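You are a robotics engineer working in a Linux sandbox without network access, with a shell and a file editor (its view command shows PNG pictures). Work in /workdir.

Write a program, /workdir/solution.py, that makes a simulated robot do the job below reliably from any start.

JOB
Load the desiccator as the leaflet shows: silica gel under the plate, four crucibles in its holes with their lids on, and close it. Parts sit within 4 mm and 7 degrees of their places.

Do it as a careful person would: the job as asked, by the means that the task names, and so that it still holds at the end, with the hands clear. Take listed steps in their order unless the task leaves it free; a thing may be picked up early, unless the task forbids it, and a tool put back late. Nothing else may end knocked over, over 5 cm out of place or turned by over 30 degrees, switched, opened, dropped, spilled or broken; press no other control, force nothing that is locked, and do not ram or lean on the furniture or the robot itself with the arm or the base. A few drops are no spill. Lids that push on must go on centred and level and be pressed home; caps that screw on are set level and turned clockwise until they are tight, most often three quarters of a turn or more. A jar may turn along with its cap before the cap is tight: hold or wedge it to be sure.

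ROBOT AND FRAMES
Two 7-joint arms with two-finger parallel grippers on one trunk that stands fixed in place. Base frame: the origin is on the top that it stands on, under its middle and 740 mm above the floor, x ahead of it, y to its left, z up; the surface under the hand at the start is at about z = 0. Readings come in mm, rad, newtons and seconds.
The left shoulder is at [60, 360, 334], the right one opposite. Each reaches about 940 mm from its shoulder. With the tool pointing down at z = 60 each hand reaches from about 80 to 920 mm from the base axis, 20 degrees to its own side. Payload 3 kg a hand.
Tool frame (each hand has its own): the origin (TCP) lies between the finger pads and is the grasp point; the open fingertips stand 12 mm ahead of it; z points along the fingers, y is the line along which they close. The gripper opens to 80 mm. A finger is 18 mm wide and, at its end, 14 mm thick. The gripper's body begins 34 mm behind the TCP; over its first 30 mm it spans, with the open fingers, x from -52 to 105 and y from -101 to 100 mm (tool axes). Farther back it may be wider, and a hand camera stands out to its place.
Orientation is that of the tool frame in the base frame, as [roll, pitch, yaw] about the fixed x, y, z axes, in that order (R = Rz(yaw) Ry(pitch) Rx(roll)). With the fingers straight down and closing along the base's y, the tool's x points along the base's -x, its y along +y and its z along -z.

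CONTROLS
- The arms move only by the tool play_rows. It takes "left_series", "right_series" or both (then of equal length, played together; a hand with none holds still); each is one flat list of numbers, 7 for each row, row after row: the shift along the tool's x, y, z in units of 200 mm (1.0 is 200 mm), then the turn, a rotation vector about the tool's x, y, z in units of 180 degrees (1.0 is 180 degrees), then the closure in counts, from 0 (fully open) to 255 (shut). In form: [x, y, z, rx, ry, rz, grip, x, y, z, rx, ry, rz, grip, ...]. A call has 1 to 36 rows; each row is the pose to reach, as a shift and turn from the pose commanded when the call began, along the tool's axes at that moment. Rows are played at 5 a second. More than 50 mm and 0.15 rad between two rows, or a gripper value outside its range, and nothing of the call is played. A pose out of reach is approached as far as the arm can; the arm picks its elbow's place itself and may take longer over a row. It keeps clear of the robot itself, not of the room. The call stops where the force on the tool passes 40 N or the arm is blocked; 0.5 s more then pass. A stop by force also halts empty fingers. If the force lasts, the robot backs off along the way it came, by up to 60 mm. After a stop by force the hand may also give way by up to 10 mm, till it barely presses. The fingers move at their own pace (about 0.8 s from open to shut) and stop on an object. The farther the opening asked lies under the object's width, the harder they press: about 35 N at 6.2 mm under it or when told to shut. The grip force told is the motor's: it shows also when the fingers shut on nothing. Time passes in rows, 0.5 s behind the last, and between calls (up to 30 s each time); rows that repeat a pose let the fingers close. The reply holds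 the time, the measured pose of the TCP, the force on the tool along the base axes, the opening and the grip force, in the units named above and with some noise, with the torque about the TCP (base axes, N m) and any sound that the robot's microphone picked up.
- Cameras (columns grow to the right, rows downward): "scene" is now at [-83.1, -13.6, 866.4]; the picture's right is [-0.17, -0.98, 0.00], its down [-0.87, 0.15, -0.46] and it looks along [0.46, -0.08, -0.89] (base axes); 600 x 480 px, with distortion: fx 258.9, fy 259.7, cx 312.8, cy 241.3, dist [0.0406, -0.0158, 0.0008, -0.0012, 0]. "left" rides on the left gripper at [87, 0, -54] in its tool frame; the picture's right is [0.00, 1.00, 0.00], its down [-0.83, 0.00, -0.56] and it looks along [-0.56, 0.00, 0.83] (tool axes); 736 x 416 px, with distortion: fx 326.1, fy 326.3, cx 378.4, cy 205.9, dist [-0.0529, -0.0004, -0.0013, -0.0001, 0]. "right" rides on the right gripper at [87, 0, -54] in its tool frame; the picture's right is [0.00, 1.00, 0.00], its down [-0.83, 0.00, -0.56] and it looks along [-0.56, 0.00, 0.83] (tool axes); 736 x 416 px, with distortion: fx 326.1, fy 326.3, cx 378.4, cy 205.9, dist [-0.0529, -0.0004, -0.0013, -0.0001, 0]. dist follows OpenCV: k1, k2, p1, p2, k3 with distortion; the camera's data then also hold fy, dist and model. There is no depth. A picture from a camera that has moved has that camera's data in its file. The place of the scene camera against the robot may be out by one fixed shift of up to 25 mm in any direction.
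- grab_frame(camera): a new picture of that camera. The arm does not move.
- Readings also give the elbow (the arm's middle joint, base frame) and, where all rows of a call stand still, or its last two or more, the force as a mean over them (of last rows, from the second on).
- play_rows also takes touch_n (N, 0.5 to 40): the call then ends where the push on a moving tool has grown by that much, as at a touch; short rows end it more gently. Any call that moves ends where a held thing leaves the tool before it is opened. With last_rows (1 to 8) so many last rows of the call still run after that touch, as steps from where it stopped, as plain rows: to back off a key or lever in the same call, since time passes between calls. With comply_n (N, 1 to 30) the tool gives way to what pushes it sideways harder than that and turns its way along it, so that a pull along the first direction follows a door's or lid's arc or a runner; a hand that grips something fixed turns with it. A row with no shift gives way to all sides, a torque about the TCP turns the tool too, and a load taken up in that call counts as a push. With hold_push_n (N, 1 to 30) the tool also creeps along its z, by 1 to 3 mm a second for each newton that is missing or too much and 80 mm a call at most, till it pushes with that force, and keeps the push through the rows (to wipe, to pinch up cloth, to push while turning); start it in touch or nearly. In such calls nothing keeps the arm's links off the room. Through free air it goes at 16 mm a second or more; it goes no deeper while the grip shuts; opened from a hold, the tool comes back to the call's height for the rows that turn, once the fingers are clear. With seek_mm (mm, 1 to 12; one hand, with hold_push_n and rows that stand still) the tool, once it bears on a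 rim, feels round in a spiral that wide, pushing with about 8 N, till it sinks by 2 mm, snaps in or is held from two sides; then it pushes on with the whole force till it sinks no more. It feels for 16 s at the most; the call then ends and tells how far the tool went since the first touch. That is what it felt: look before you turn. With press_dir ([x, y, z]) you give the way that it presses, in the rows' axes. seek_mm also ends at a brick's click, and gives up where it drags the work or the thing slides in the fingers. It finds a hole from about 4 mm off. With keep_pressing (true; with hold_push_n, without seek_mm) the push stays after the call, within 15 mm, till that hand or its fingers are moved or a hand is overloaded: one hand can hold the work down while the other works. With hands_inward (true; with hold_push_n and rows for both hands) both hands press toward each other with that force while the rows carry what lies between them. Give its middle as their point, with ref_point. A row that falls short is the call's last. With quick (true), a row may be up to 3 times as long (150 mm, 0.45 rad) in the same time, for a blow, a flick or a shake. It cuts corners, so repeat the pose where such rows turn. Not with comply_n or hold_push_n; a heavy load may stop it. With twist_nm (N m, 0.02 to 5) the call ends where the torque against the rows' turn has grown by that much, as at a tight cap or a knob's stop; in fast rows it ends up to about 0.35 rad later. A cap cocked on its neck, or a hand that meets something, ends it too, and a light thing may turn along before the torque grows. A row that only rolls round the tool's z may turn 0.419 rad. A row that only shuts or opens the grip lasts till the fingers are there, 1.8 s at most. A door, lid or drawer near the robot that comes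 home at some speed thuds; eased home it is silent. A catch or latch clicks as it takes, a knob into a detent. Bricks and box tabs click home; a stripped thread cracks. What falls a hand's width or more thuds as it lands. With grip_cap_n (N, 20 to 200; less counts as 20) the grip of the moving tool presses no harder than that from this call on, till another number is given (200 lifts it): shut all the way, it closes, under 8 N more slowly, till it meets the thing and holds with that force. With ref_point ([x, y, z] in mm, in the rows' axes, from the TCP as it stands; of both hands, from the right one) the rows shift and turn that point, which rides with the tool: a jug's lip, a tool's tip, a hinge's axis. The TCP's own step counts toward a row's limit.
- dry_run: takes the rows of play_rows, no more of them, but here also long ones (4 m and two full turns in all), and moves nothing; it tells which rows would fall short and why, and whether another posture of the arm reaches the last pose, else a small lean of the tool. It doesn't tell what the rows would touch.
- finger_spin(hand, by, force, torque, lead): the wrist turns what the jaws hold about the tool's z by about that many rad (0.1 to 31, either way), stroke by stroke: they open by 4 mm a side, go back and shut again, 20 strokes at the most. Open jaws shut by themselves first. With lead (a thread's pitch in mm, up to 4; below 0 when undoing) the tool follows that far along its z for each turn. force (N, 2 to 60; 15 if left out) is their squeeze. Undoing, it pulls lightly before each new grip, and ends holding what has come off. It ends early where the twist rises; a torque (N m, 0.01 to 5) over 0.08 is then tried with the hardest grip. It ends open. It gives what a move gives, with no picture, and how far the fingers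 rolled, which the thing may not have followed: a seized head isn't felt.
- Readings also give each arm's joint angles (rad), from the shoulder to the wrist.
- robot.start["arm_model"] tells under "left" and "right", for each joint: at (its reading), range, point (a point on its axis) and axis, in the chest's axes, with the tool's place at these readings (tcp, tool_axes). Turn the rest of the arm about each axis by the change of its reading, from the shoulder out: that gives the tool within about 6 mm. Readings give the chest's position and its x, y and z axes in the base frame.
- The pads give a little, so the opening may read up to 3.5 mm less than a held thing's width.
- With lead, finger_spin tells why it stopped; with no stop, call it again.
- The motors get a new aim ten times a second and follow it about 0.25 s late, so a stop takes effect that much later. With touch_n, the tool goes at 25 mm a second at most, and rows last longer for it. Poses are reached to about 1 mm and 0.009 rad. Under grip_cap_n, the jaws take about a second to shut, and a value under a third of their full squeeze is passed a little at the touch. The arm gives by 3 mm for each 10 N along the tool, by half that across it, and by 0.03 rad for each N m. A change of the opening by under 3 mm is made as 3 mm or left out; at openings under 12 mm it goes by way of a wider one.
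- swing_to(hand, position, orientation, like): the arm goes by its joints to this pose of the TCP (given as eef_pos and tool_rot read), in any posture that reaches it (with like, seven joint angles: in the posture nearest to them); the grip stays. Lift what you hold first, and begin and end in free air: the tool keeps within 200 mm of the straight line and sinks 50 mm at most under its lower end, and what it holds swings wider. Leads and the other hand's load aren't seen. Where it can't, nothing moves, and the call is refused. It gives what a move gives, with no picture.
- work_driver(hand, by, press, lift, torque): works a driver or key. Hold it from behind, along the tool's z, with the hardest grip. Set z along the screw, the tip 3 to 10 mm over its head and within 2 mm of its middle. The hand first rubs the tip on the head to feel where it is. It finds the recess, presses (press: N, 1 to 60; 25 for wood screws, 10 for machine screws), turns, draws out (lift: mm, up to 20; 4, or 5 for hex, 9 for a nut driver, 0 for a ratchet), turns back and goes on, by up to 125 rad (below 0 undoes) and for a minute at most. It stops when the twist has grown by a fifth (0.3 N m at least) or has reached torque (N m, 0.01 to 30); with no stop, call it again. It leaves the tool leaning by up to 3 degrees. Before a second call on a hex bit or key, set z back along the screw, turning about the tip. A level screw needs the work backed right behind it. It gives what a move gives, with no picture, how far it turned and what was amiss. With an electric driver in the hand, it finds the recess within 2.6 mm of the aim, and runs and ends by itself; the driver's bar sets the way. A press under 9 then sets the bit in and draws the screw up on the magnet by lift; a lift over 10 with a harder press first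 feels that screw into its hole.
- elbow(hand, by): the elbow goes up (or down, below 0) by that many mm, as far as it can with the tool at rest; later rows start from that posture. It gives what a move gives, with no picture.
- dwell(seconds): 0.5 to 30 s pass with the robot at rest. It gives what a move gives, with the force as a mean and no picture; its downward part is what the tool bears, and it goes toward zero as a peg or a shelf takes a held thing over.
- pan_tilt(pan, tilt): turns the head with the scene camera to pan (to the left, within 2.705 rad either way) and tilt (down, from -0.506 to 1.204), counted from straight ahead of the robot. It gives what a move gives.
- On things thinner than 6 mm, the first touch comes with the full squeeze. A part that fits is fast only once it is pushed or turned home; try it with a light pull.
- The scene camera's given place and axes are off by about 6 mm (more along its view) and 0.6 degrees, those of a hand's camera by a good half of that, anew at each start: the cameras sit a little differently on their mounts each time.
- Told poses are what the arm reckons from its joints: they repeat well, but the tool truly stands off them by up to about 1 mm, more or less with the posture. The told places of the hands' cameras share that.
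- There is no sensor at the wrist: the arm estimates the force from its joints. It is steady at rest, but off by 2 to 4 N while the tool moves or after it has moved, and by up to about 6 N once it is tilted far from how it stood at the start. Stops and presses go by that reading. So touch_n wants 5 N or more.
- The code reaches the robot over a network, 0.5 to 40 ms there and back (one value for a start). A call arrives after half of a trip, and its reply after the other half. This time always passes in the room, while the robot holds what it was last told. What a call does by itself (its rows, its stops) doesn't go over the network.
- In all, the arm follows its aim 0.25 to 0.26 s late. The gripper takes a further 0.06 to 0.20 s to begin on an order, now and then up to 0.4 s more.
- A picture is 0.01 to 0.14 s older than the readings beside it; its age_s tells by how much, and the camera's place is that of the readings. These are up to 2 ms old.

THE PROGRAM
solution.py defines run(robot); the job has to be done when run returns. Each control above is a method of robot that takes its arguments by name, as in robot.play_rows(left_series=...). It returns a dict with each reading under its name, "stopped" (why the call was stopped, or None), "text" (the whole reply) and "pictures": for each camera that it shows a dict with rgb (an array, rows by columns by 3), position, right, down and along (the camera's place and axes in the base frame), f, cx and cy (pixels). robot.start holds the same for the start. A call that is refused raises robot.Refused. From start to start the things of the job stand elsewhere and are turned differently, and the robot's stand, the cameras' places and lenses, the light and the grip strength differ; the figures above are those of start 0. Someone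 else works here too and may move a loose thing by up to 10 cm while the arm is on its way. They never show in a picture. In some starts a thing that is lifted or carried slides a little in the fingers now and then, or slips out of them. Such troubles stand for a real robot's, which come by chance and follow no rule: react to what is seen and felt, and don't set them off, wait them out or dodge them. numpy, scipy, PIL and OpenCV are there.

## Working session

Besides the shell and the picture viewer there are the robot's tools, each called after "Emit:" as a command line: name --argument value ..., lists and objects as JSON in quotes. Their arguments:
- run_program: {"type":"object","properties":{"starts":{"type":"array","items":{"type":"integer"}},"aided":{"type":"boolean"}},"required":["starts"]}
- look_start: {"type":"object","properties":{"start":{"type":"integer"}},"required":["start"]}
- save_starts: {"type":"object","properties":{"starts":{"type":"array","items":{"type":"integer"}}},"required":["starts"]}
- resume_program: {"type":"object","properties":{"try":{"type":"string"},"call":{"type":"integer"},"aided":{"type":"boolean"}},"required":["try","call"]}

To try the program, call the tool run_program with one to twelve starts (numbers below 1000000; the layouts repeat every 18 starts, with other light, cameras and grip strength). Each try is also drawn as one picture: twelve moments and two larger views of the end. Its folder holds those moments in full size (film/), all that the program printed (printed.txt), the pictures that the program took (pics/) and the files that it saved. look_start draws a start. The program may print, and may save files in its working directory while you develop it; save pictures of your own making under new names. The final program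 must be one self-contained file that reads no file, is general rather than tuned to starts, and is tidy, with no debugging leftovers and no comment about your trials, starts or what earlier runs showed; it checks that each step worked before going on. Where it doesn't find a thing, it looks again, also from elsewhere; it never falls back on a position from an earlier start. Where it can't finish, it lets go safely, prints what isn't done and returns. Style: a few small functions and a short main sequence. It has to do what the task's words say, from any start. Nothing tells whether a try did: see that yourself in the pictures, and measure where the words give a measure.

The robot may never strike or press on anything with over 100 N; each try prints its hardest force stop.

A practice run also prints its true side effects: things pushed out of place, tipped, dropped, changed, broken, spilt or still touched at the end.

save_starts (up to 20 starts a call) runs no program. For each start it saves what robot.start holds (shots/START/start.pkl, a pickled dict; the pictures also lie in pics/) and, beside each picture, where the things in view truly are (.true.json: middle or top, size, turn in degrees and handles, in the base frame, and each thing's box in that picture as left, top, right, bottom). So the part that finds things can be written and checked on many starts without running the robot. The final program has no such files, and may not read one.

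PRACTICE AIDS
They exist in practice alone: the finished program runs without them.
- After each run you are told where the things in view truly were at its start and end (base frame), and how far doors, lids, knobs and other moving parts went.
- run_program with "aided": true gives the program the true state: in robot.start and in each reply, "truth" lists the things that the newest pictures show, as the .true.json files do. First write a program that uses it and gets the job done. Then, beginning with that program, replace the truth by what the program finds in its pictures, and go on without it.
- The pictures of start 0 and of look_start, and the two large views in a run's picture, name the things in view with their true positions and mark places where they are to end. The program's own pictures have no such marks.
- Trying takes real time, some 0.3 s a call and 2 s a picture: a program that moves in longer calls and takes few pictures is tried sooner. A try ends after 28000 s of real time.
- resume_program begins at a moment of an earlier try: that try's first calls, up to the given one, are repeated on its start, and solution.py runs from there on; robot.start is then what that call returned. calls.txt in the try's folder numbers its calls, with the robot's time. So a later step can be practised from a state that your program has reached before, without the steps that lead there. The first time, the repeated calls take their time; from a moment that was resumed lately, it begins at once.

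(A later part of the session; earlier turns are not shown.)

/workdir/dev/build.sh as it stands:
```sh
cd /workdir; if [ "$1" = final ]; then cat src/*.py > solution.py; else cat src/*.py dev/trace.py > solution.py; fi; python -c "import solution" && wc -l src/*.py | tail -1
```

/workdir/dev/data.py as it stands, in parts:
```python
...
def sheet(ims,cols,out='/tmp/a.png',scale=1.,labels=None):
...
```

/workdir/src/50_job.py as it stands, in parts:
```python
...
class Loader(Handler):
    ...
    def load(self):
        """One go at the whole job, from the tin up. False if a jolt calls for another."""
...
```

View /tmp/a.png

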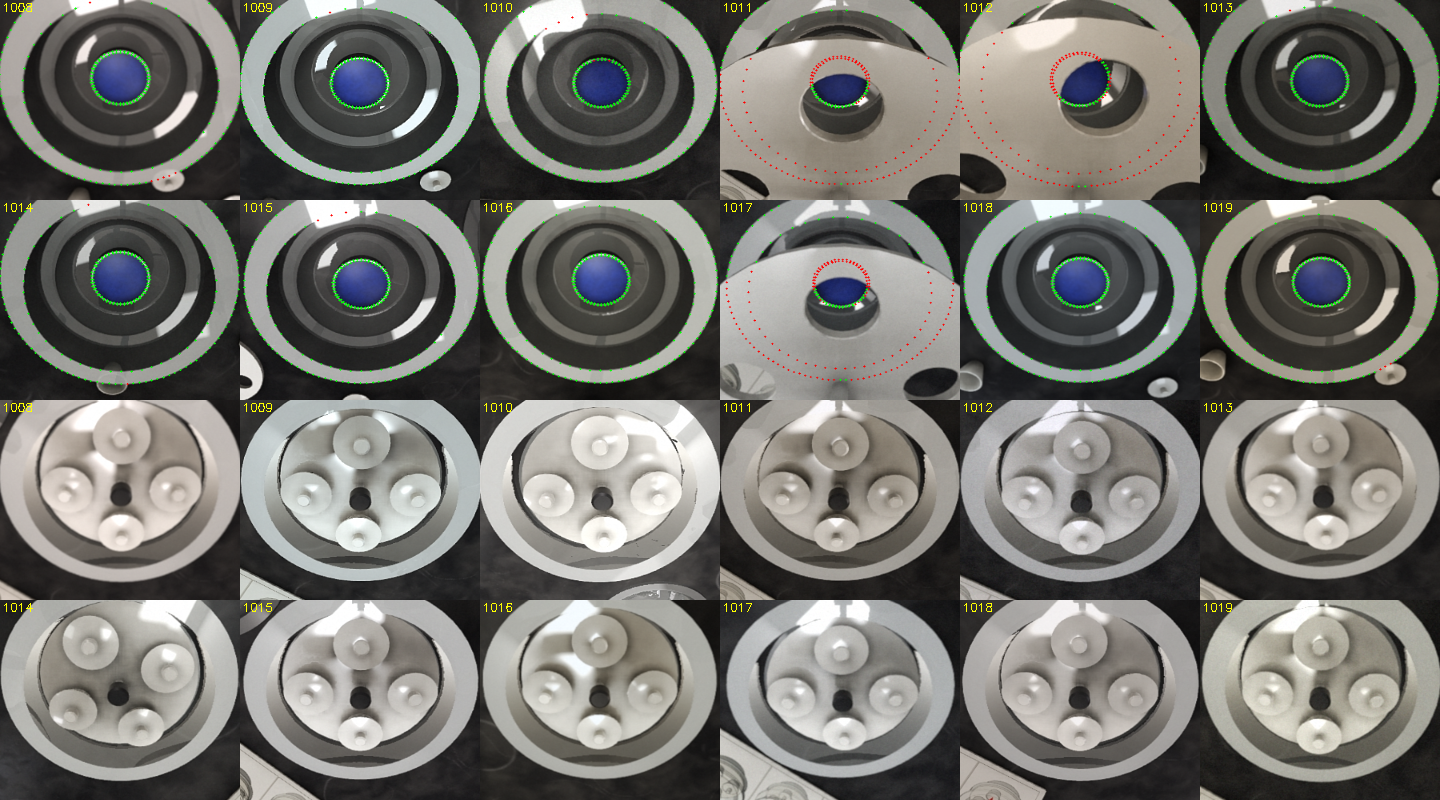

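Emit:
run_program --starts '[1020,1021,1022,1023,1024,1025,2000,2004,2006,2010,2013,2016]'

```text
start 1020: the program ran to its end; ended at 540 s after 398 calls; force stops 0; side effects: none; picture: runs/048_start1020/film.png
truly, at the start (base frame, mm): glass desiccator middle [346.0, -177.0, 46.0], turned 89.0 degrees; silica gel tin middle [162.0, -122.0, 12.0], turned -89.0 degrees; porcelain plate middle [488.0, 23.0, 24.0], turned 90.0 degrees; crucible middle [213.0, 18.0, 19.0], turned 24.0 degrees; crucible middle [337.0, -26.0, 19.0], turned 45.0 degrees; crucible lid middle [471.0, -592.0, 12.0], turned 176.0 degrees; crucible middle [165.0, 214.0, 19.0], turned 67.0 degrees; crucible lid middle [315.0, -482.0, 12.0], turned -119.0 degrees; crucible middle [579.0, 146.0, 19.0], turned 171.0 degrees; crucible lid middle [226.0, -321.0, 12.0], turned 8.0 degrees; desiccator lid middle [457.0, -385.0, 38.0], turned 177.0 degrees; leaflet middle [713.0, -124.0, 133.0], turned -92.0 degrees
truly, at the end (base frame, mm): glass desiccator middle [346.0, -177.0, 46.0], turned 89.0 degrees; porcelain plate middle [346.0, -177.0, 66.0], turned 0.0 degrees; crucible middle [379.0, -144.0, 50.0], turned 158.0 degrees; crucible lid middle [314.0, -211.0, 75.0], turned -56.0 degrees; crucible lid middle [380.0, -209.0, 75.0], turned 160.0 degrees; crucible lid middle [313.0, -145.0, 75.0], turned 136.0 degrees; crucible middle [380.0, -210.0, 50.0], turned -82.0 degrees; crucible lid middle [379.0, -143.0, 75.0], turned 53.0 degrees; desiccator lid middle [346.0, -176.0, 130.0], turned 147.0 degrees
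The desiccator is loaded and closed.

start 1021: the program ran to its end; ended at 479 s after 343 calls; force stops 0; side effects: none; picture: runs/048_start1021/film.png
truly, at the start (base frame, mm): glass desiccator middle [390.0, -39.0, 46.0], turned 94.0 degrees; silica gel tin middle [352.0, 331.0, 12.0], turned 19.0 degrees; porcelain plate middle [468.0, 185.0, 24.0], turned 106.0 degrees; crucible middle [268.0, 209.0, 19.0], turned 100.0 degrees; crucible lid middle [372.0, -455.0, 12.0], turned 20.0 degrees; crucible middle [92.0, 92.0, 19.0], turned 122.0 degrees; crucible lid middle [256.0, -210.0, 12.0], turned -48.0 degrees; crucible middle [472.0, 328.0, 19.0], turned 112.0 degrees; crucible lid middle [183.0, -22.0, 12.0], turned -9.0 degrees; crucible middle [369.0, 436.0, 19.0], turned -33.0 degrees; crucible lid middle [162.0, -274.0, 12.0], turned -28.0 degrees; desiccator lid middle [419.0, -253.0, 38.0], turned -89.0 degrees; leaflet middle [706.0, 69.0, 133.0], turned -96.0 degrees
truly, at the end (base frame, mm): glass desiccator middle [390.0, -39.0, 46.0], turned 94.0 degrees; silica gel tin middle [390.0, -40.0, 18.0], turned 49.0 degrees; porcelain plate middle [391.0, -37.0, 66.0], turned 0.0 degrees; crucible middle [424.0, -70.0, 50.0], turned 67.0 degrees; crucible lid middle [359.0, -4.0, 75.0], turned -133.0 degrees; crucible middle [358.0, -70.0, 51.0], turned -45.0 degrees; crucible lid middle [424.0, -3.0, 75.0], turned -138.0 degrees; crucible middle [424.0, -4.0, 50.0], turned 172.0 degrees; crucible lid middle [425.0, -69.0, 75.0], turned 177.0 degrees; crucible middle [358.0, -3.0, 50.0], turned 22.0 degrees; crucible lid middle [358.0, -68.0, 75.0], turned -105.0 degrees; desiccator lid middle [392.0, -39.0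, 130.0], turned -89.0 degrees
The desiccator is loaded and closed.

start 1022: the program ran to its end; ended at 553 s after 419 calls; force stops 0; side effects: none; picture: runs/048_start1022/film.png
truly, at the start (base frame, mm): glass desiccator middle [370.0, -154.0, 46.0], turned 5.0 degrees; silica gel tin middle [141.0, 63.0, 12.0], turned -46.0 degrees; porcelain plate middle [468.0, 117.0, 24.0], turned 127.0 degrees; crucible middle [505.0, 322.0, 19.0], turned -126.0 degrees; crucible middle [203.0, -39.0, 19.0], turned 69.0 degrees; crucible lid middle [190.0, -136.0, 12.0], turned 99.0 degrees; crucible middle [230.0, 142.0, 19.0], turned -153.0 degrees; crucible lid middle [158.0, -230.0, 12.0], turned -64.0 degrees; crucible middle [262.0, 39.0, 19.0], turned -34.0 degrees; crucible lid middle [257.0, -511.0, 12.0], turned -90.0 degrees; desiccator lid middle [410.0, -406.0, 38.0], turned 93.0 degrees; leaflet middle [697.0, -116.0, 133.0], turned -91.0 degrees
truly, at the end (base frame, mm): glass desiccator middle [370.0, -154.0, 46.0], turned 5.0 degrees; porcelain plate middle [370.0, -153.0, 66.0], turned 90.0 degrees; crucible middle [403.0, -120.0, 50.0], turned 7.0 degrees; crucible lid middle [338.0, -185.0, 75.0], turned 120.0 degrees; crucible lid middle [402.0, -185.0, 75.0], turned -154.0 degrees; crucible lid middle [403.0, -120.0, 75.0], turned -50.0 degrees; crucible lid middle [337.0, -120.0, 75.0], turned 163.0 degrees; desiccator lid middle [370.0, -154.0, 130.0], turned 169.0 degrees
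The desiccator is loaded and closed.

start 1023: the program ran to its end; ended at 534 s after 383 calls; force stops 0; side effects: none; picture: runs/048_start1023/film.png
truly, at the start (base frame, mm): glass desiccator middle [285.0, -141.0, 46.0], turned 91.0 degrees; silica gel tin middle [101.0, -50.0, 12.0], turned -52.0 degrees; porcelain plate middle [379.0, 54.0, 24.0], turned 93.0 degrees; crucible middle [251.0, 135.0, 19.0], turned -114.0 degrees; crucible lid middle [125.0, -148.0, 12.0], turned -136.0 degrees; crucible middle [600.0, 167.0, 19.0], turned 48.0 degrees; crucible lid middle [303.0, -547.0, 12.0], turned 118.0 degrees; crucible middle [338.0, 281.0, 19.0], turned -19.0 degrees; crucible lid middle [216.0, -335.0, 12.0], turned 97.0 degrees; crucible middle [132.0, 120.0, 19.0], turned 36.0 degrees; desiccator lid middle [391.0, -375.0, 38.0], turned 75.0 degrees; leaflet middle [644.0, -144.0, 133.0], turned -87.0 degrees; bottle cap middle [875.0, -592.0, 197.0], turned -102.0 degrees
truly, at the end (base frame, mm): glass desiccator middle [285.0, -141.0, 46.0], turned 91.0 degrees; porcelain plate middle [286.0, -142.0, 66.0], turned -1.0 degrees; crucible lid middle [319.0, -175.0, 75.0], turned 29.0 degrees; crucible lid middle [319.0, -108.0, 75.0], turned 132.0 degrees; crucible middle [319.0, -109.0, 51.0], turned 42.0 degrees; crucible lid middle [252.0, -108.0, 75.0], turned -158.0 degrees; crucible lid middle [252.0, -175.0, 75.0], turned -160.0 degrees; desiccator lid middle [286.0, -142.0, 130.0], turned -166.0 degrees
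The desiccator is loaded and closed.

start 1024: the program ran to its end; ended at 473 s after 344 calls; force stops 0; side effects: none; picture: runs/048_start1024/film.png
truly, at the start (base frame, mm): glass desiccator middle [333.0, -101.0, 46.0], turned 94.0 degrees; silica gel tin middle [117.0, -51.0, 12.0], turned -99.0 degrees; porcelain plate middle [527.0, 242.0, 24.0], turned 40.0 degrees; crucible middle [557.0, -152.0, 19.0], turned -94.0 degrees; crucible lid middle [299.0, 45.0, 12.0], turned -163.0 degrees; crucible middle [176.0, 218.0, 19.0], turned -143.0 degrees; crucible lid middle [143.0, -225.0, 12.0], turned 94.0 degrees; crucible middle [414.0, 59.0, 19.0], turned -20.0 degrees; crucible lid middle [186.0, -146.0, 12.0], turned -17.0 degrees; crucible middle [330.0, 188.0, 19.0], turned 66.0 degrees; crucible lid middle [509.0, -547.0, 12.0], turned 8.0 degrees; desiccator lid middle [448.0, -331.0, 38.0], turned 96.0 degrees; leaflet middle [706.0, -202.0, 133.0], turned -90.0 degrees
truly, at the end (base frame, mm): glass desiccator middle [333.0, -101.0, 46.0], turned 94.0 degrees; porcelain plate middle [334.0, -102.0, 66.0], turned -90.0 degrees; crucible middle [367.0, -69.0, 50.0], turned 98.0 degrees; crucible lid middle [300.0, -69.0, 75.0], turned -73.0 degrees; crucible lid middle [366.0, -69.0, 75.0], turned 48.0 degrees; crucible lid middle [300.0, -135.0, 75.0], turned 59.0 degrees; crucible lid middle [367.0, -135.0, 75.0], turned -23.0 degrees; desiccator lid middle [334.0, -101.0, 130.0], turned 96.0 degrees
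The desiccator is loaded and closed.

start 1025: the program ran to its end; ended at 426 s after 316 calls; force stops 0; side effects: none; picture: runs/048_start1025/film.png
truly, at the start (base frame, mm): glass desiccator middle [358.0, -78.0, 46.0], turned -13.0 degrees; silica gel tin middle [148.0, 134.0, 12.0], turned -87.0 degrees; porcelain plate middle [500.0, 209.0, 24.0], turned -92.0 degrees; crucible middle [350.0, 434.0, 19.0], turned 79.0 degrees; crucible lid middle [85.0, -210.0, 12.0], turned 30.0 degrees; crucible middle [315.0, 353.0, 19.0], turned -3.0 degrees; crucible lid middle [525.0, -55.0, 12.0], turned -51.0 degrees; crucible middle [194.0, 273.0, 19.0], turned 164.0 degrees; crucible lid middle [135.0, -119.0, 12.0], turned -87.0 degrees; crucible middle [588.0, 378.0, 19.0], turned 139.0 degrees; crucible lid middle [348.0, -468.0, 12.0], turned -148.0 degrees; desiccator lid middle [555.0, -445.0, 38.0], turned -180.0 degrees; leaflet middle [706.0, 26.0, 133.0], turned -94.0 degrees
truly, at the end (base frame, mm): glass desiccator middle [357.0, -78.0, 46.0], turned -13.0 degrees; porcelain plate middle [357.0, -80.0, 66.0], turned 179.0 degrees; crucible lid middle [322.0, -114.0, 75.0], turned 92.0 degrees; crucible lid middle [391.0, -48.0, 75.0], turned -39.0 degrees; crucible lid middle [389.0, -114.0, 75.0], turned -120.0 degrees; crucible middle [390.0, -48.0, 50.0], turned -158.0 degrees; crucible lid middle [323.0, -47.0, 75.0], turned -146.0 degrees; desiccator lid middle [357.0, -79.0, 130.0], turned 180.0 degrees
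The desiccator is loaded and closed.

start 2000: the program ran to its end; ended at 424 s after 320 calls; force stops 0; side effects: none; picture: runs/048_start2000/film.png
truly, at the start (base frame, mm): glass desiccator middle [496.0, -159.0, 46.0], turned -68.0 degrees; silica gel tin middle [484.0, 73.0, 12.0], turned -78.0 degrees; porcelain plate middle [258.0, 101.0, 24.0], turned -169.0 degrees; crucible middle [213.0, -77.0, 19.0], turned 138.0 degrees; crucible lid middle [674.0, -96.0, 12.0], turned 159.0 degrees; crucible middle [123.0, 130.0, 19.0], turned 94.0 degrees; crucible lid middle [803.0, 171.0, 12.0], turned -53.0 degrees; crucible middle [126.0, -206.0, 19.0], turned 123.0 degrees; crucible lid middle [777.0, -197.0, 12.0], turned -26.0 degrees; crucible middle [96.0, -107.0, 19.0], turned -120.0 degrees; crucible lid middle [811.0, -44.0, 12.0], turned 173.0 degrees; desiccator lid middle [653.0, 81.0, 38.0], turned 180.0 degrees; leaflet middle [412.0, 353.0, 133.0], turned -3.0 degrees
truly, at the end (base frame, mm): glass desiccator middle [496.0, -159.0, 46.0], turned -68.0 degrees; porcelain plate middle [494.0, -159.0, 66.0], turned 90.0 degrees; crucible middle [461.0, -126.0, 51.0], turned -69.0 degrees; crucible lid middle [461.0, -126.0, 75.0], turned 56.0 degrees; crucible lid middle [527.0, -192.0, 75.0], turned -158.0 degrees; crucible middle [527.0, -126.0, 50.0], turned 83.0 degrees; crucible lid middle [527.0, -125.0, 75.0], turned 36.0 degrees; crucible middle [461.0, -192.0, 51.0], turned 134.0 degrees; crucible lid middle [462.0, -192.0, 75.0], turned -127.0 degrees; desiccator lid middle [496.0, -158.0, 130.0], turned 180.0 degrees
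The desiccator is loaded and closed.

start 2004: the program ran to its end; ended at 491 s after 362 calls; force stops 0; side effects: none; picture: runs/048_start2004/film.png
truly, at the start (base frame, mm): glass desiccator middle [350.0, -130.0, 46.0], turned 90.0 degrees; silica gel tin middle [514.0, -108.0, 12.0], turned -30.0 degrees; porcelain plate middle [432.0, 133.0, 24.0], turned 81.0 degrees; crucible middle [215.0, -81.0, 19.0], turned 39.0 degrees; crucible middle [649.0, 167.0, 19.0], turned -171.0 degrees; crucible middle [377.0, 327.0, 19.0], turned 155.0 degrees; crucible lid middle [293.0, -290.0, 12.0], turned 158.0 degrees; crucible middle [209.0, 157.0, 19.0], turned -88.0 degrees; crucible lid middle [217.0, -275.0, 12.0], turned -142.0 degrees; desiccator lid middle [436.0, -451.0, 38.0], turned -178.0 degrees; leaflet middle [683.0, -142.0, 133.0], turned -91.0 degrees
truly, at the end (base frame, mm): glass desiccator middle [350.0, -130.0, 46.0], turned 90.0 degrees; porcelain plate middle [350.0, -131.0, 66.0], turned 0.0 degrees; crucible lid middle [317.0, -165.0, 75.0], turned -55.0 degrees; crucible lid middle [316.0, -98.0, 75.0], turned -152.0 degrees; crucible lid middle [382.0, -98.0, 75.0], turned -68.0 degrees; crucible middle [383.0, -98.0, 51.0], turned -26.0 degrees; crucible lid middle [382.0, -164.0, 75.0], turned 176.0 degrees; desiccator lid middle [350.0, -130.0, 130.0], turned -163.0 degrees
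The desiccator is loaded and closed.

start 2006: the program ran to its end; ended at 463 s after 336 calls; force stops 0; side effects: none; picture: runs/048_start2006/film.png
truly, at the start (base frame, mm): glass desiccator middle [251.0, -141.0, 46.0], turned -88.0 degrees; silica gel tin middle [181.0, 46.0, 12.0], turned -49.0 degrees; porcelain plate middle [449.0, 113.0, 24.0], turned 178.0 degrees; crucible middle [398.0, -16.0, 19.0], turned 137.0 degrees; crucible lid middle [521.0, -129.0, 12.0], turned -2.0 degrees; crucible middle [611.0, 198.0, 19.0], turned -92.0 degrees; crucible lid middle [423.0, -145.0, 12.0], turned 131.0 degrees; crucible middle [223.0, 174.0, 19.0], turned 64.0 degrees; crucible lid middle [269.0, -374.0, 12.0], turned -91.0 degrees; crucible middle [313.0, 256.0, 19.0], turned 126.0 degrees; crucible lid middle [175.0, -294.0, 12.0], turned 39.0 degrees; desiccator lid middle [441.0, -363.0, 38.0], turned 93.0 degrees; leaflet middle [684.0, -88.0, 133.0], turned -93.0 degrees
truly, at the end (base frame, mm): glass desiccator middle [264.0, -102.0, 46.0], turned -89.0 degrees; porcelain plate middle [263.0, -101.0, 66.0], turned 91.0 degrees; crucible lid middle [297.0, -133.0, 75.0], turned 105.0 degrees; crucible lid middle [228.0, -68.0, 75.0], turned -108.0 degrees; crucible middle [296.0, -67.0, 51.0], turned 127.0 degrees; crucible lid middle [295.0, -67.0, 75.0], turned 168.0 degrees; crucible lid middle [231.0, -134.0, 75.0], turned -142.0 degrees; desiccator lid middle [264.0, -103.0, 130.0], turned 122.0 degrees
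The desiccator is loaded and closed.

start 2010: the program ran to its end; ended at 564 s after 403 calls; force stops 0; side effects: none; picture: runs/048_start2010/film.png
truly, at the start (base frame, mm): glass desiccator middle [346.0, -177.0, 46.0], turned 89.0 degrees; silica gel tin middle [162.0, -122.0, 12.0], turned -89.0 degrees; porcelain plate middle [488.0, 23.0, 24.0], turned 90.0 degrees; crucible middle [213.0, 18.0, 19.0], turned 24.0 degrees; crucible middle [337.0, -26.0, 19.0], turned 45.0 degrees; crucible lid middle [471.0, -592.0, 12.0], turned 176.0 degrees; crucible middle [165.0, 214.0, 19.0], turned 67.0 degrees; crucible lid middle [315.0, -482.0, 12.0], turned -119.0 degrees; crucible middle [579.0, 146.0, 19.0], turned 171.0 degrees; crucible lid middle [226.0, -321.0, 12.0], turned 8.0 degrees; desiccator lid middle [457.0, -385.0, 38.0], turned 177.0 degrees; leaflet middle [713.0, -124.0, 133.0], turned -92.0 degrees
truly, at the end (base frame, mm): glass desiccator middle [346.0, -177.0, 46.0], turned 89.0 degrees; porcelain plate middle [348.0, -177.0, 66.0], turned 0.0 degrees; crucible middle [381.0, -143.0, 51.0], turned 164.0 degrees; crucible lid middle [315.0, -208.0, 75.0], turned -55.0 degrees; crucible lid middle [381.0, -210.0, 75.0], turned 158.0 degrees; crucible lid middle [316.0, -145.0, 75.0], turned -41.0 degrees; crucible lid middle [381.0, -144.0, 75.0], turned 52.0 degrees; desiccator lid middle [348.0, -176.0, 130.0], turned 162.0 degrees
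The desiccator is loaded and closed.

start 2013: the program ran to its end; ended at 550 s after 395 calls; force stops 0; side effects: none; picture: runs/048_start2013/film.png
truly, at the start (base frame, mm): glass desiccator middle [285.0, -141.0, 46.0], turned 91.0 degrees; silica gel tin middle [101.0, -50.0, 12.0], turned -52.0 degrees; porcelain plate middle [379.0, 54.0, 24.0], turned 93.0 degrees; crucible middle [251.0, 135.0, 19.0], turned -114.0 degrees; crucible lid middle [125.0, -148.0, 12.0], turned -136.0 degrees; crucible middle [600.0, 167.0, 19.0], turned 48.0 degrees; crucible lid middle [303.0, -547.0, 12.0], turned 118.0 degrees; crucible middle [338.0, 281.0, 19.0], turned -19.0 degrees; crucible lid middle [216.0, -335.0, 12.0], turned 97.0 degrees; crucible middle [132.0, 120.0, 19.0], turned 36.0 degrees; desiccator lid middle [391.0, -375.0, 38.0], turned 75.0 degrees; leaflet middle [644.0, -144.0, 133.0], turned -87.0 degrees; bottle cap middle [875.0, -592.0, 197.0], turned -102.0 degrees; reagent bottle middle [875.0, -592.0, 139.0], turned -102.0 degrees
truly, at the end (base frame, mm): glass desiccator middle [285.0, -141.0, 46.0], turned 91.0 degrees; porcelain plate middle [286.0, -141.0, 66.0], turned -1.0 degrees; crucible lid middle [319.0, -175.0, 75.0], turned 29.0 degrees; crucible lid middle [320.0, -108.0, 75.0], turned 132.0 degrees; crucible middle [319.0, -108.0, 51.0], turned 43.0 degrees; crucible lid middle [253.0, -108.0, 75.0], turned -159.0 degrees; crucible lid middle [252.0, -173.0, 75.0], turned -159.0 degrees; desiccator lid middle [286.0, -141.0, 130.0], turned -180.0 degrees
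The desiccator is loaded and closed.

start 2016: the program ran to its end; ended at 496 s after 357 calls; force stops 0; side effects: none; picture: runs/048_start2016/film.png
truly, at the start (base frame, mm): glass desiccator middle [354.0, -130.0, 46.0], turned 90.0 degrees; silica gel tin middle [500.0, -183.0, 12.0], turned -169.0 degrees; porcelain plate middle [409.0, 69.0, 24.0], turned 16.0 degrees; crucible middle [465.0, 332.0, 19.0], turned -85.0 degrees; crucible lid middle [98.0, -243.0, 12.0], turned -106.0 degrees; crucible middle [182.0, -22.0, 19.0], turned 146.0 degrees; crucible lid middle [181.0, -153.0, 12.0], turned 132.0 degrees; crucible middle [696.0, 93.0, 19.0], turned -38.0 degrees; crucible lid middle [417.0, -547.0, 12.0], turned 61.0 degrees; crucible middle [390.0, 217.0, 19.0], turned 111.0 degrees; desiccator lid middle [401.0, -343.0, 38.0], turned 82.0 degrees; leaflet middle [694.0, -199.0, 133.0], turned -93.0 degrees
truly, at the end (base frame, mm): glass desiccator middle [354.0, -130.0, 46.0], turned 90.0 degrees; porcelain plate middle [354.0, -131.0, 66.0], turned -90.0 degrees; crucible lid middle [321.0, -165.0, 75.0], turned -34.0 degrees; crucible lid middle [387.0, -164.0, 75.0], turned -124.0 degrees; crucible middle [321.0, -165.0, 51.0], turned 78.0 degrees; crucible lid middle [388.0, -98.0, 75.0], turned 150.0 degrees; crucible middle [321.0, -98.0, 50.0], turned 158.0 degrees; crucible lid middle [320.0, -98.0, 75.0], turned 132.0 degrees; desiccator lid middle [354.0, -130.0, 130.0], turned 82.0 degrees
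The desiccator is loaded and closed.
```

```bash
cd /workdir && python - <<'E'
import numpy as np
R={1020:((346,-177),(346,-177,0),(346,-176),[(314,-211),(380,-209),(313,-145),(379,-143)]),
1021:((390,-39),(391,-37,0),(392,-39),[(359,-4),(424,-3),(425,-69),(358,-68)]),
1022:((370,-154),(370,-153,90),(370,-154),[(338,-185),(402,-185),(403,-120),(337,-120)]),
1023:((285,-141),(286,-142,-1),(286,-142),[(319,-175),(319,-108),(252,-108),(252,-175)]),
1024:((333,-101),(334,-102,-90),(334,-101),[(300,-69),(366,-69),(300,-135),(367,-135)]),
1025:((357,-78),(357,-80,179),(357,-79),[(322,-114),(391,-48),(389,-114),(323,-47)]),
2000:((496,-159),(494,-159,90),(496,-158),[(461,-126),(527,-192),(527,-125),(462,-192)]),
2004:((350,-130),(350,-131,0),(350,-130),[(317,-165),(316,-98),(382,-98),(382,-164)]),
2006:((264,-102),(263,-101,91),(264,-103),[(297,-133),(228,-68),(295,-67),(231,-134)]),
2010:((346,-177),(348,-177,0),(348,-176),[(315,-208),(381,-210),(316,-145),(381,-144)]),
2013:((285,-141),(286,-141,-1),(286,-141),[(319,-175),(320,-108),(253,-108),(252,-173)]),
2016:((354,-130),(354,-131,-90),(354,-130),[(321,-165),(387,-164),(388,-98),(320,-98)])}
for s,(b,p,c,L) in R.items():
    a=np.radians(p[2]+45+90*np.arange(4)); H=np.array(p[:2])+47*np.c_[np.cos(a),np.sin(a)]
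    print(s,'plate %.1f cover %.1f lids'%(np.hypot(*np.subtract(p[:2],b)),np.hypot(*np.subtract(c,b))),np.round([np.linalg.norm(H-l,axis=1).min() for l in L],1))
E
python dev/check_pics.py 048 | cut -c1-70
cat > dev/events.py <<'E'
import sys,json,os,glob,numpy as np
for d in sorted(sum((glob.glob('/workdir/runs/%s_start*'%p) for p in sys.argv[1:]),[])):
    P=[]
    for f in sorted(glob.glob(d+'/pics/*.json'),key=lambda f:int(os.path.basename(f).split('_')[0])):
        if os.path.basename(f).startswith('000'): continue
        p=json.load(open(f)); cam=np.array([p['right'],p['down'],p['along']]).T@np.array([[0,1,0],[-.83,0,-.56],[-.56,0,.83]])
        P.append((os.path.basename(f)[:-5],p['position']-cam@[87,0,-54]))
    again=[n for n,t in P[12:] if t[2]>380]
    if again: print(d[14:],'surveyed again',again[0],len(again),'before:',[(n,t.round()) for n,t in P if int(n.split('_')[0])<int(again[0].split('_')[0])][-1])
E
python dev/events.py 047 048
```

```text
1020 plate 0.0 cover 1.0 lids [1.5 1.5 1.3 0.8]
1021 plate 2.2 cover 2.0 lids [1.3 0.8 1.5 2.2]
1022 plate 1.0 cover 0.0 lids [1.7 1.7 0.3 0.3]
1023 plate 1.4 cover 1.4 lids [0.9 1.6 1.4 0.4]
1024 plate 1.4 cover 1.0 lids [0.8 1.3 0.8 0.3]
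1025 plate 2.0 cover 1.0 lids [1.8 0.7 0.7 1.6]
2000 plate 2.0 cover 1.0 lids [0.3 0.3 0.8 1.3]
2004 plate 1.0 cover 0.0 lids [0.8 0.8 1.3 1.3]
2006 plate 1.4 cover 1.0 lids [0.7 1.2 0.7 1. ]
2010 plate 2.0 cover 2.2 lids [2.2 0.3 1.7 0.3]
2013 plate 1.0 cover 1.0 lids [0.4 0.4 0.9 0.7]
2016 plate 1.0 cover 0.0 lids [0.8 0.3 0.8 0.8]
048_start1020 tin 140_left.png [-0.4 -0.6] 0.7 mm match [0.99 1.  ] pi
048_start1021 tin 085_right.png [-0.3 -1.2] 1.2 mm match [0.94 1.  ] p
048_start1022 tin 102_right.png [1.5 0.1] 1.5 mm match [0.39 1.  ] pic
048_start1023 tin 116_left.png [ 0.8 -0.5] 0.9 mm match [0.99 1.  ] pi
048_start1024 tin 106_left.png [-0.3  0.9] 1.0 mm match [0.43 1.  ] pi
048_start1025 tin 086_right.png [ 0.4 -0.2] 0.4 mm match [1. 1.] pictu
048_start2000 tin 086_left.png [-1.7  0.2] 1.7 mm match [0.94 1.  ] pi
048_start2004 tin 087_left.png [-2.2  0.4] 2.2 mm match [1. 1.] pictur
048_start2006 tin 102_left.png [-1.1  1.2] 1.6 mm match [1. 1.] pictur
048_start2010 tin 088_left.png [1.6 0.9] 1.9 mm match [1. 1.] pictures
048_start2013 tin 117_left.png [-1.2  0.8] 1.4 mm match [0.99 1.  ] pi
048_start2016 tin 109_left.png [-0.3  0.4] 0.4 mm match [0.99 1.  ] pi
047_start1010 surveyed again 178_left 12 before: ('168_left', array([211., -77.,  65.]))
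047_start1012 surveyed again 167_right 6 before: ('156_right', array([521., 200., 142.]))
048_start2010 surveyed again 122_left 6 before: ('108_left', array([399., 121., 142.]))
```

View /tmp/a.png

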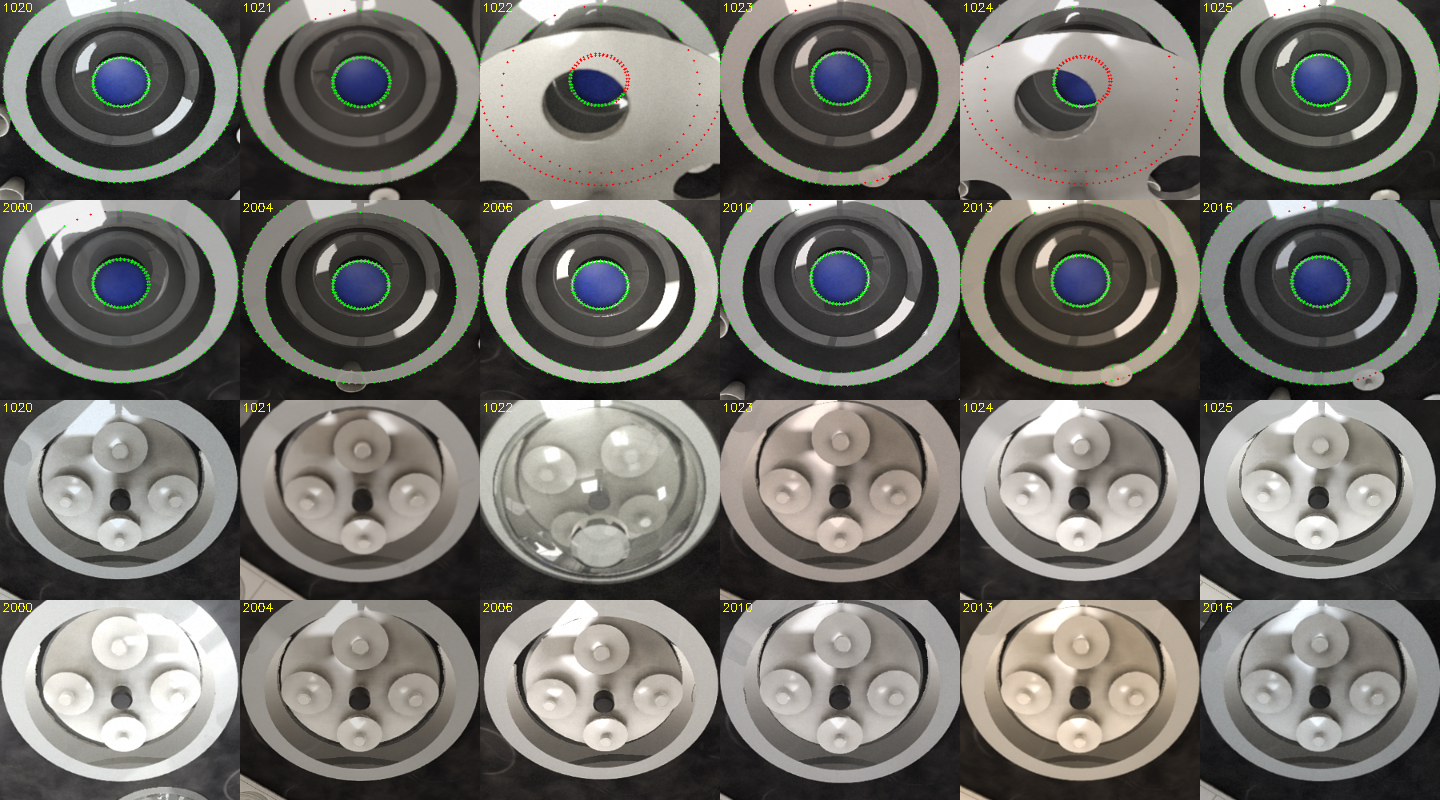

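```bash
cd /workdir && python - <<'E'
import sys,glob,os,cv2,json,numpy as np; sys.path.insert(0,'dev')
from data import sheet
def files(d): return [f for f in sorted(glob.glob(d+'/pics/*.png'),key=lambda f:int(os.path.basename(f).split('_')[0]))]
def tcp(f):
    p=json.load(open(f[:-4]+'.json')); cam=np.array([p['right'],p['down'],p['along']]).T@np.array([[0,1,0],[-.83,0,-.56],[-.56,0,.83]]); return (p['position']-cam@[87,0,-54]).round().astype(int)
ims,lab=[],[]
for d,n in (('runs/047_start1010',168),('runs/047_start1012',156),('runs/048_start2010',108)):
    F=files(d); i=next(k for k,f in enumerate(F) if int(os.path.basename(f).split('_')[0])==n)
    j=next(k for k in range(i+1,len(F)) if tcp(F[k])[2]<380)
    for f in (F[i-1],F[i],F[j],F[j+1]):
        ims.append(cv2.imread(f)[...,::-1]); lab.append(d[-4:]+' '+os.path.basename(f)[:-4]+str(tcp(f)))
    print(d,[l.split()[-1] for l in open(d+'/calls.txt').read().split('\n')[n-1:n+8]])
F=files('runs/048_start1022'); print([(os.path.basename(f)[:3],tcp(f).tolist()) for f in F[-14:]])
k=[f for f in F[-14:] if abs(tcp(f)[2]-235)<5]
for f in k[-5:-1]: ims.append(cv2.imread(f)[...,::-1]); lab.append('1022 '+os.path.basename(f)[:-4])
sheet(ims,4,scale=.5,labels=lab)
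E
```

```text
runs/047_start1010 ['dry_run', 'grab_frame', 'swing_to', 'dry_run', 'grab_frame', 'swing_to', 'swing_to', 'swing_to', 'swing_to']
runs/047_start1012 ['swing_to', 'swing_to', 'dry_run', 'grab_frame', 'swing_to', 'dry_run', 'grab_frame', 'swing_to', 'dry_run']
runs/048_start2010 ['dry_run', 'grab_frame', 'swing_to', 'swing_to', 'swing_to', 'swing_to', 'swing_to', 'dry_run', 'grab_frame']
[('386', [373, -152, 282]), ('394', [401, 121, 169]), ('404', [401, 121, 189]), ('406', [400, 123, 104]), ('412', [372, -153, 235]), ('419', [371, -153, 236]), ('423', [373, -152, 236]), ('426', [372, -152, 235]), ('430', [374, -152, 282]), ('437', [401, 120, 169]), ('447', [400, 121, 190]), ('449', [400, 120, 104]), ('455', [371, -153, 235]), ('462', [371, -153, 235])]
```

View /tmp/a.png

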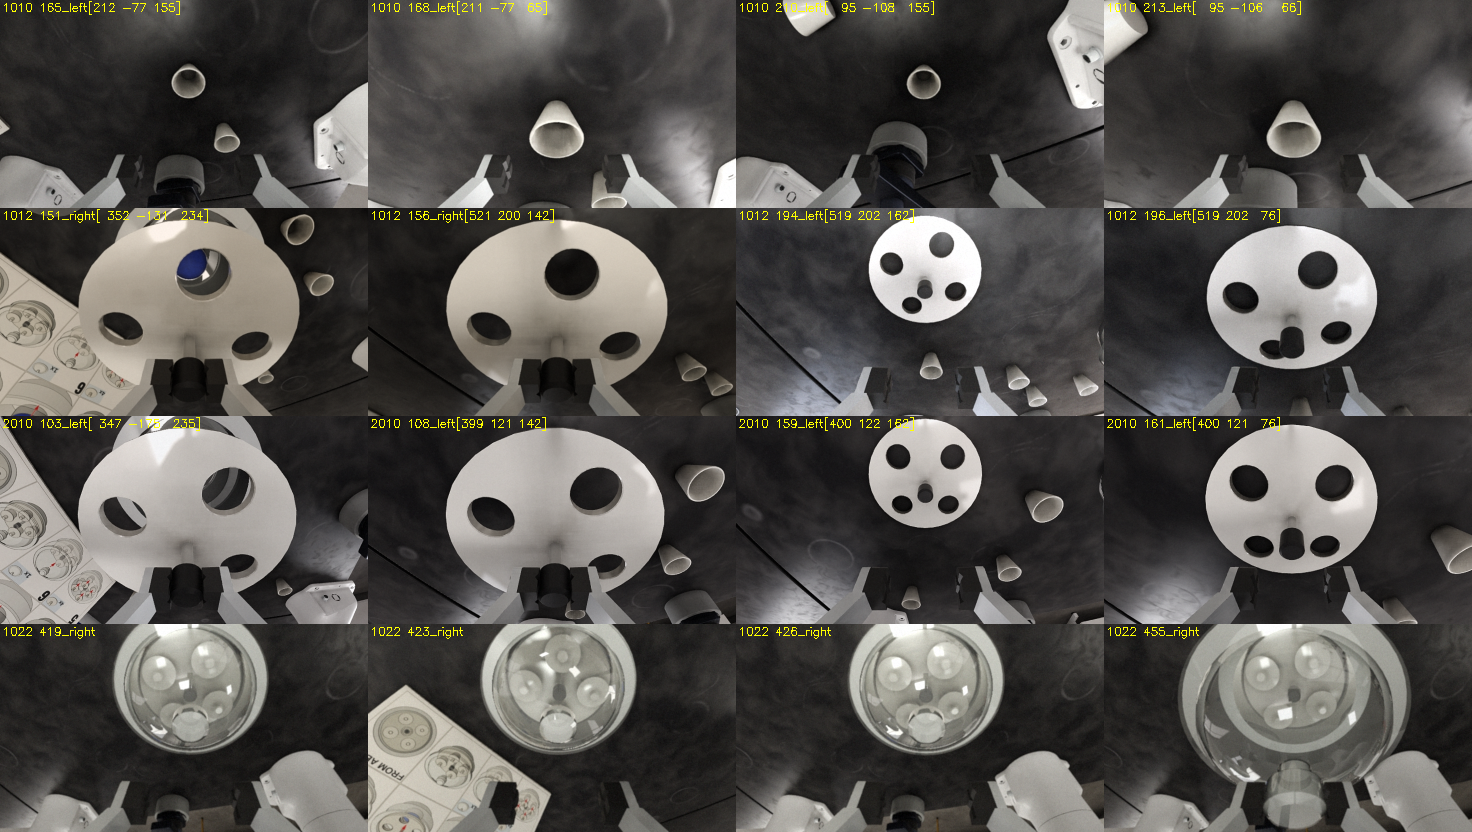

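```bash
cd /workdir && cp solution.py old/final_24of24.py && grep -l 'is gone' runs/0[234]*_start*/out.txt; bash dev/build.sh
```

```text
runs/020_start14/out.txt
runs/020_start7/out.txt
 1217 total
```

Emit:
run_program --starts '[1010,1012,1022,2010]' --aided true

```text
start 1010: the program ran to its end; ended at 418 s after 319 calls; force stops 0; side effects: none; picture: runs/049_start1010/film.png
truly, at the start (base frame, mm): glass desiccator middle [496.0, -159.0, 46.0], turned -68.0 degrees; silica gel tin middle [484.0, 73.0, 12.0], turned -78.0 degrees; porcelain plate middle [258.0, 101.0, 24.0], turned -169.0 degrees; crucible middle [213.0, -77.0, 19.0], turned 138.0 degrees; crucible lid middle [674.0, -96.0, 12.0], turned 159.0 degrees; crucible middle [123.0, 130.0, 19.0], turned 94.0 degrees; crucible lid middle [803.0, 171.0, 12.0], turned -53.0 degrees; crucible middle [126.0, -206.0, 19.0], turned 123.0 degrees; crucible lid middle [777.0, -197.0, 12.0], turned -26.0 degrees; crucible middle [96.0, -107.0, 19.0], turned -120.0 degrees; crucible lid middle [811.0, -44.0, 12.0], turned 173.0 degrees; desiccator lid middle [653.0, 81.0, 38.0], turned 180.0 degrees; leaflet middle [412.0, 353.0, 133.0], turned -3.0 degrees
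truly, at the end (base frame, mm): glass desiccator middle [496.0, -160.0, 46.0], turned -68.0 degrees; porcelain plate middle [494.0, -161.0, 66.0], turned 90.0 degrees; crucible middle [461.0, -128.0, 51.0], turned -70.0 degrees; crucible lid middle [462.0, -128.0, 75.0], turned 56.0 degrees; crucible lid middle [527.0, -194.0, 75.0], turned -160.0 degrees; crucible middle [527.0, -128.0, 51.0], turned 80.0 degrees; crucible lid middle [526.0, -128.0, 75.0], turned 35.0 degrees; crucible middle [461.0, -194.0, 51.0], turned 134.0 degrees; crucible lid middle [461.0, -194.0, 75.0], turned -128.0 degrees; desiccator lid middle [496.0, -160.0, 130.0], turned 180.0 degrees
The desiccator is loaded and closed.

start 1012: the program ran to its end; ended at 456 s after 333 calls; force stops 0; side effects: none; picture: runs/049_start1012/film.png
truly, at the start (base frame, mm): glass desiccator middle [350.0, -130.0, 46.0], turned 90.0 degrees; silica gel tin middle [510.0, -137.0, 12.0], turned -31.0 degrees; porcelain plate middle [460.0, 85.0, 24.0], turned 110.0 degrees; crucible middle [361.0, 233.0, 19.0], turned -39.0 degrees; crucible lid middle [173.0, -216.0, 12.0], turned -91.0 degrees; crucible middle [185.0, 29.0, 19.0], turned 40.0 degrees; crucible lid middle [232.0, -337.0, 12.0], turned -156.0 degrees; crucible middle [194.0, -81.0, 19.0], turned 78.0 degrees; crucible middle [636.0, 210.0, 19.0], turned -154.0 degrees; crucible lid middle [389.0, -551.0, 12.0], turned 137.0 degrees; desiccator lid middle [421.0, -378.0, 38.0], turned 100.0 degrees; leaflet middle [692.0, -165.0, 133.0], turned -83.0 degrees
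truly, at the end (base frame, mm): glass desiccator middle [350.0, -130.0, 46.0], turned 90.0 degrees; porcelain plate middle [350.0, -129.0, 66.0], turned 6.0 degrees; crucible lid middle [386.0, -158.0, 75.0], turned 156.0 degrees; crucible middle [380.0, -93.0, 51.0], turned 109.0 degrees; crucible lid middle [380.0, -93.0, 75.0], turned -135.0 degrees; crucible lid middle [321.0, -164.0, 75.0], turned 114.0 degrees; crucible lid middle [315.0, -100.0, 75.0], turned 65.0 degrees; desiccator lid middle [350.0, -130.0, 130.0], turned -140.0 degrees
The desiccator is loaded and closed.

start 1022: the program ran to its end; ended at 472 s after 341 calls; force stops 0; side effects: none; picture: runs/049_start1022/film.png
truly, at the start (base frame, mm): glass desiccator middle [370.0, -154.0, 46.0], turned 5.0 degrees; silica gel tin middle [141.0, 63.0, 12.0], turned -46.0 degrees; porcelain plate middle [468.0, 117.0, 24.0], turned 127.0 degrees; crucible middle [505.0, 322.0, 19.0], turned -126.0 degrees; crucible middle [203.0, -39.0, 19.0], turned 69.0 degrees; crucible lid middle [190.0, -136.0, 12.0], turned 99.0 degrees; crucible middle [230.0, 142.0, 19.0], turned -153.0 degrees; crucible lid middle [158.0, -230.0, 12.0], turned -64.0 degrees; crucible middle [262.0, 39.0, 19.0], turned -34.0 degrees; crucible lid middle [257.0, -511.0, 12.0], turned -90.0 degrees; desiccator lid middle [410.0, -406.0, 38.0], turned 93.0 degrees; leaflet middle [697.0, -116.0, 133.0], turned -91.0 degrees
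truly, at the end (base frame, mm): glass desiccator middle [370.0, -154.0, 46.0], turned 4.0 degrees; porcelain plate middle [370.0, -152.0, 66.0], turned 0.0 degrees; crucible middle [404.0, -119.0, 50.0], turned 7.0 degrees; crucible lid middle [338.0, -184.0, 75.0], turned 120.0 degrees; crucible middle [337.0, -119.0, 50.0], turned -83.0 degrees; crucible lid middle [403.0, -184.0, 75.0], turned -154.0 degrees; crucible lid middle [404.0, -119.0, 75.0], turned -48.0 degrees; crucible lid middle [338.0, -118.0, 75.0], turned 134.0 degrees; desiccator lid middle [369.0, -153.0, 130.0], turned -147.0 degrees
The desiccator is loaded and closed.

start 2010: the program ran to its end; ended at 500 s after 357 calls; force stops 0; side effects: none; picture: runs/049_start2010/film.png
truly, at the start (base frame, mm): glass desiccator middle [346.0, -177.0, 46.0], turned 89.0 degrees; silica gel tin middle [162.0, -122.0, 12.0], turned -89.0 degrees; porcelain plate middle [488.0, 23.0, 24.0], turned 90.0 degrees; crucible middle [213.0, 18.0, 19.0], turned 24.0 degrees; crucible middle [337.0, -26.0, 19.0], turned 45.0 degrees; crucible lid middle [471.0, -592.0, 12.0], turned 176.0 degrees; crucible middle [165.0, 214.0, 19.0], turned 67.0 degrees; crucible lid middle [315.0, -482.0, 12.0], turned -119.0 degrees; crucible middle [579.0, 146.0, 19.0], turned 171.0 degrees; crucible lid middle [226.0, -321.0, 12.0], turned 8.0 degrees; desiccator lid middle [457.0, -385.0, 38.0], turned 177.0 degrees; leaflet middle [713.0, -124.0, 133.0], turned -92.0 degrees
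truly, at the end (base frame, mm): glass desiccator middle [346.0, -177.0, 46.0], turned 89.0 degrees; porcelain plate middle [348.0, -177.0, 66.0], turned 1.0 degrees; crucible middle [381.0, -143.0, 50.0], turned 159.0 degrees; crucible lid middle [316.0, -210.0, 75.0], turned -55.0 degrees; crucible lid middle [382.0, -209.0, 75.0], turned 163.0 degrees; crucible lid middle [315.0, -145.0, 75.0], turned 140.0 degrees; crucible lid middle [381.0, -143.0, 75.0], turned 52.0 degrees; desiccator lid middle [347.0, -176.0, 130.0], turned 147.0 degrees
The desiccator is loaded and closed.
```

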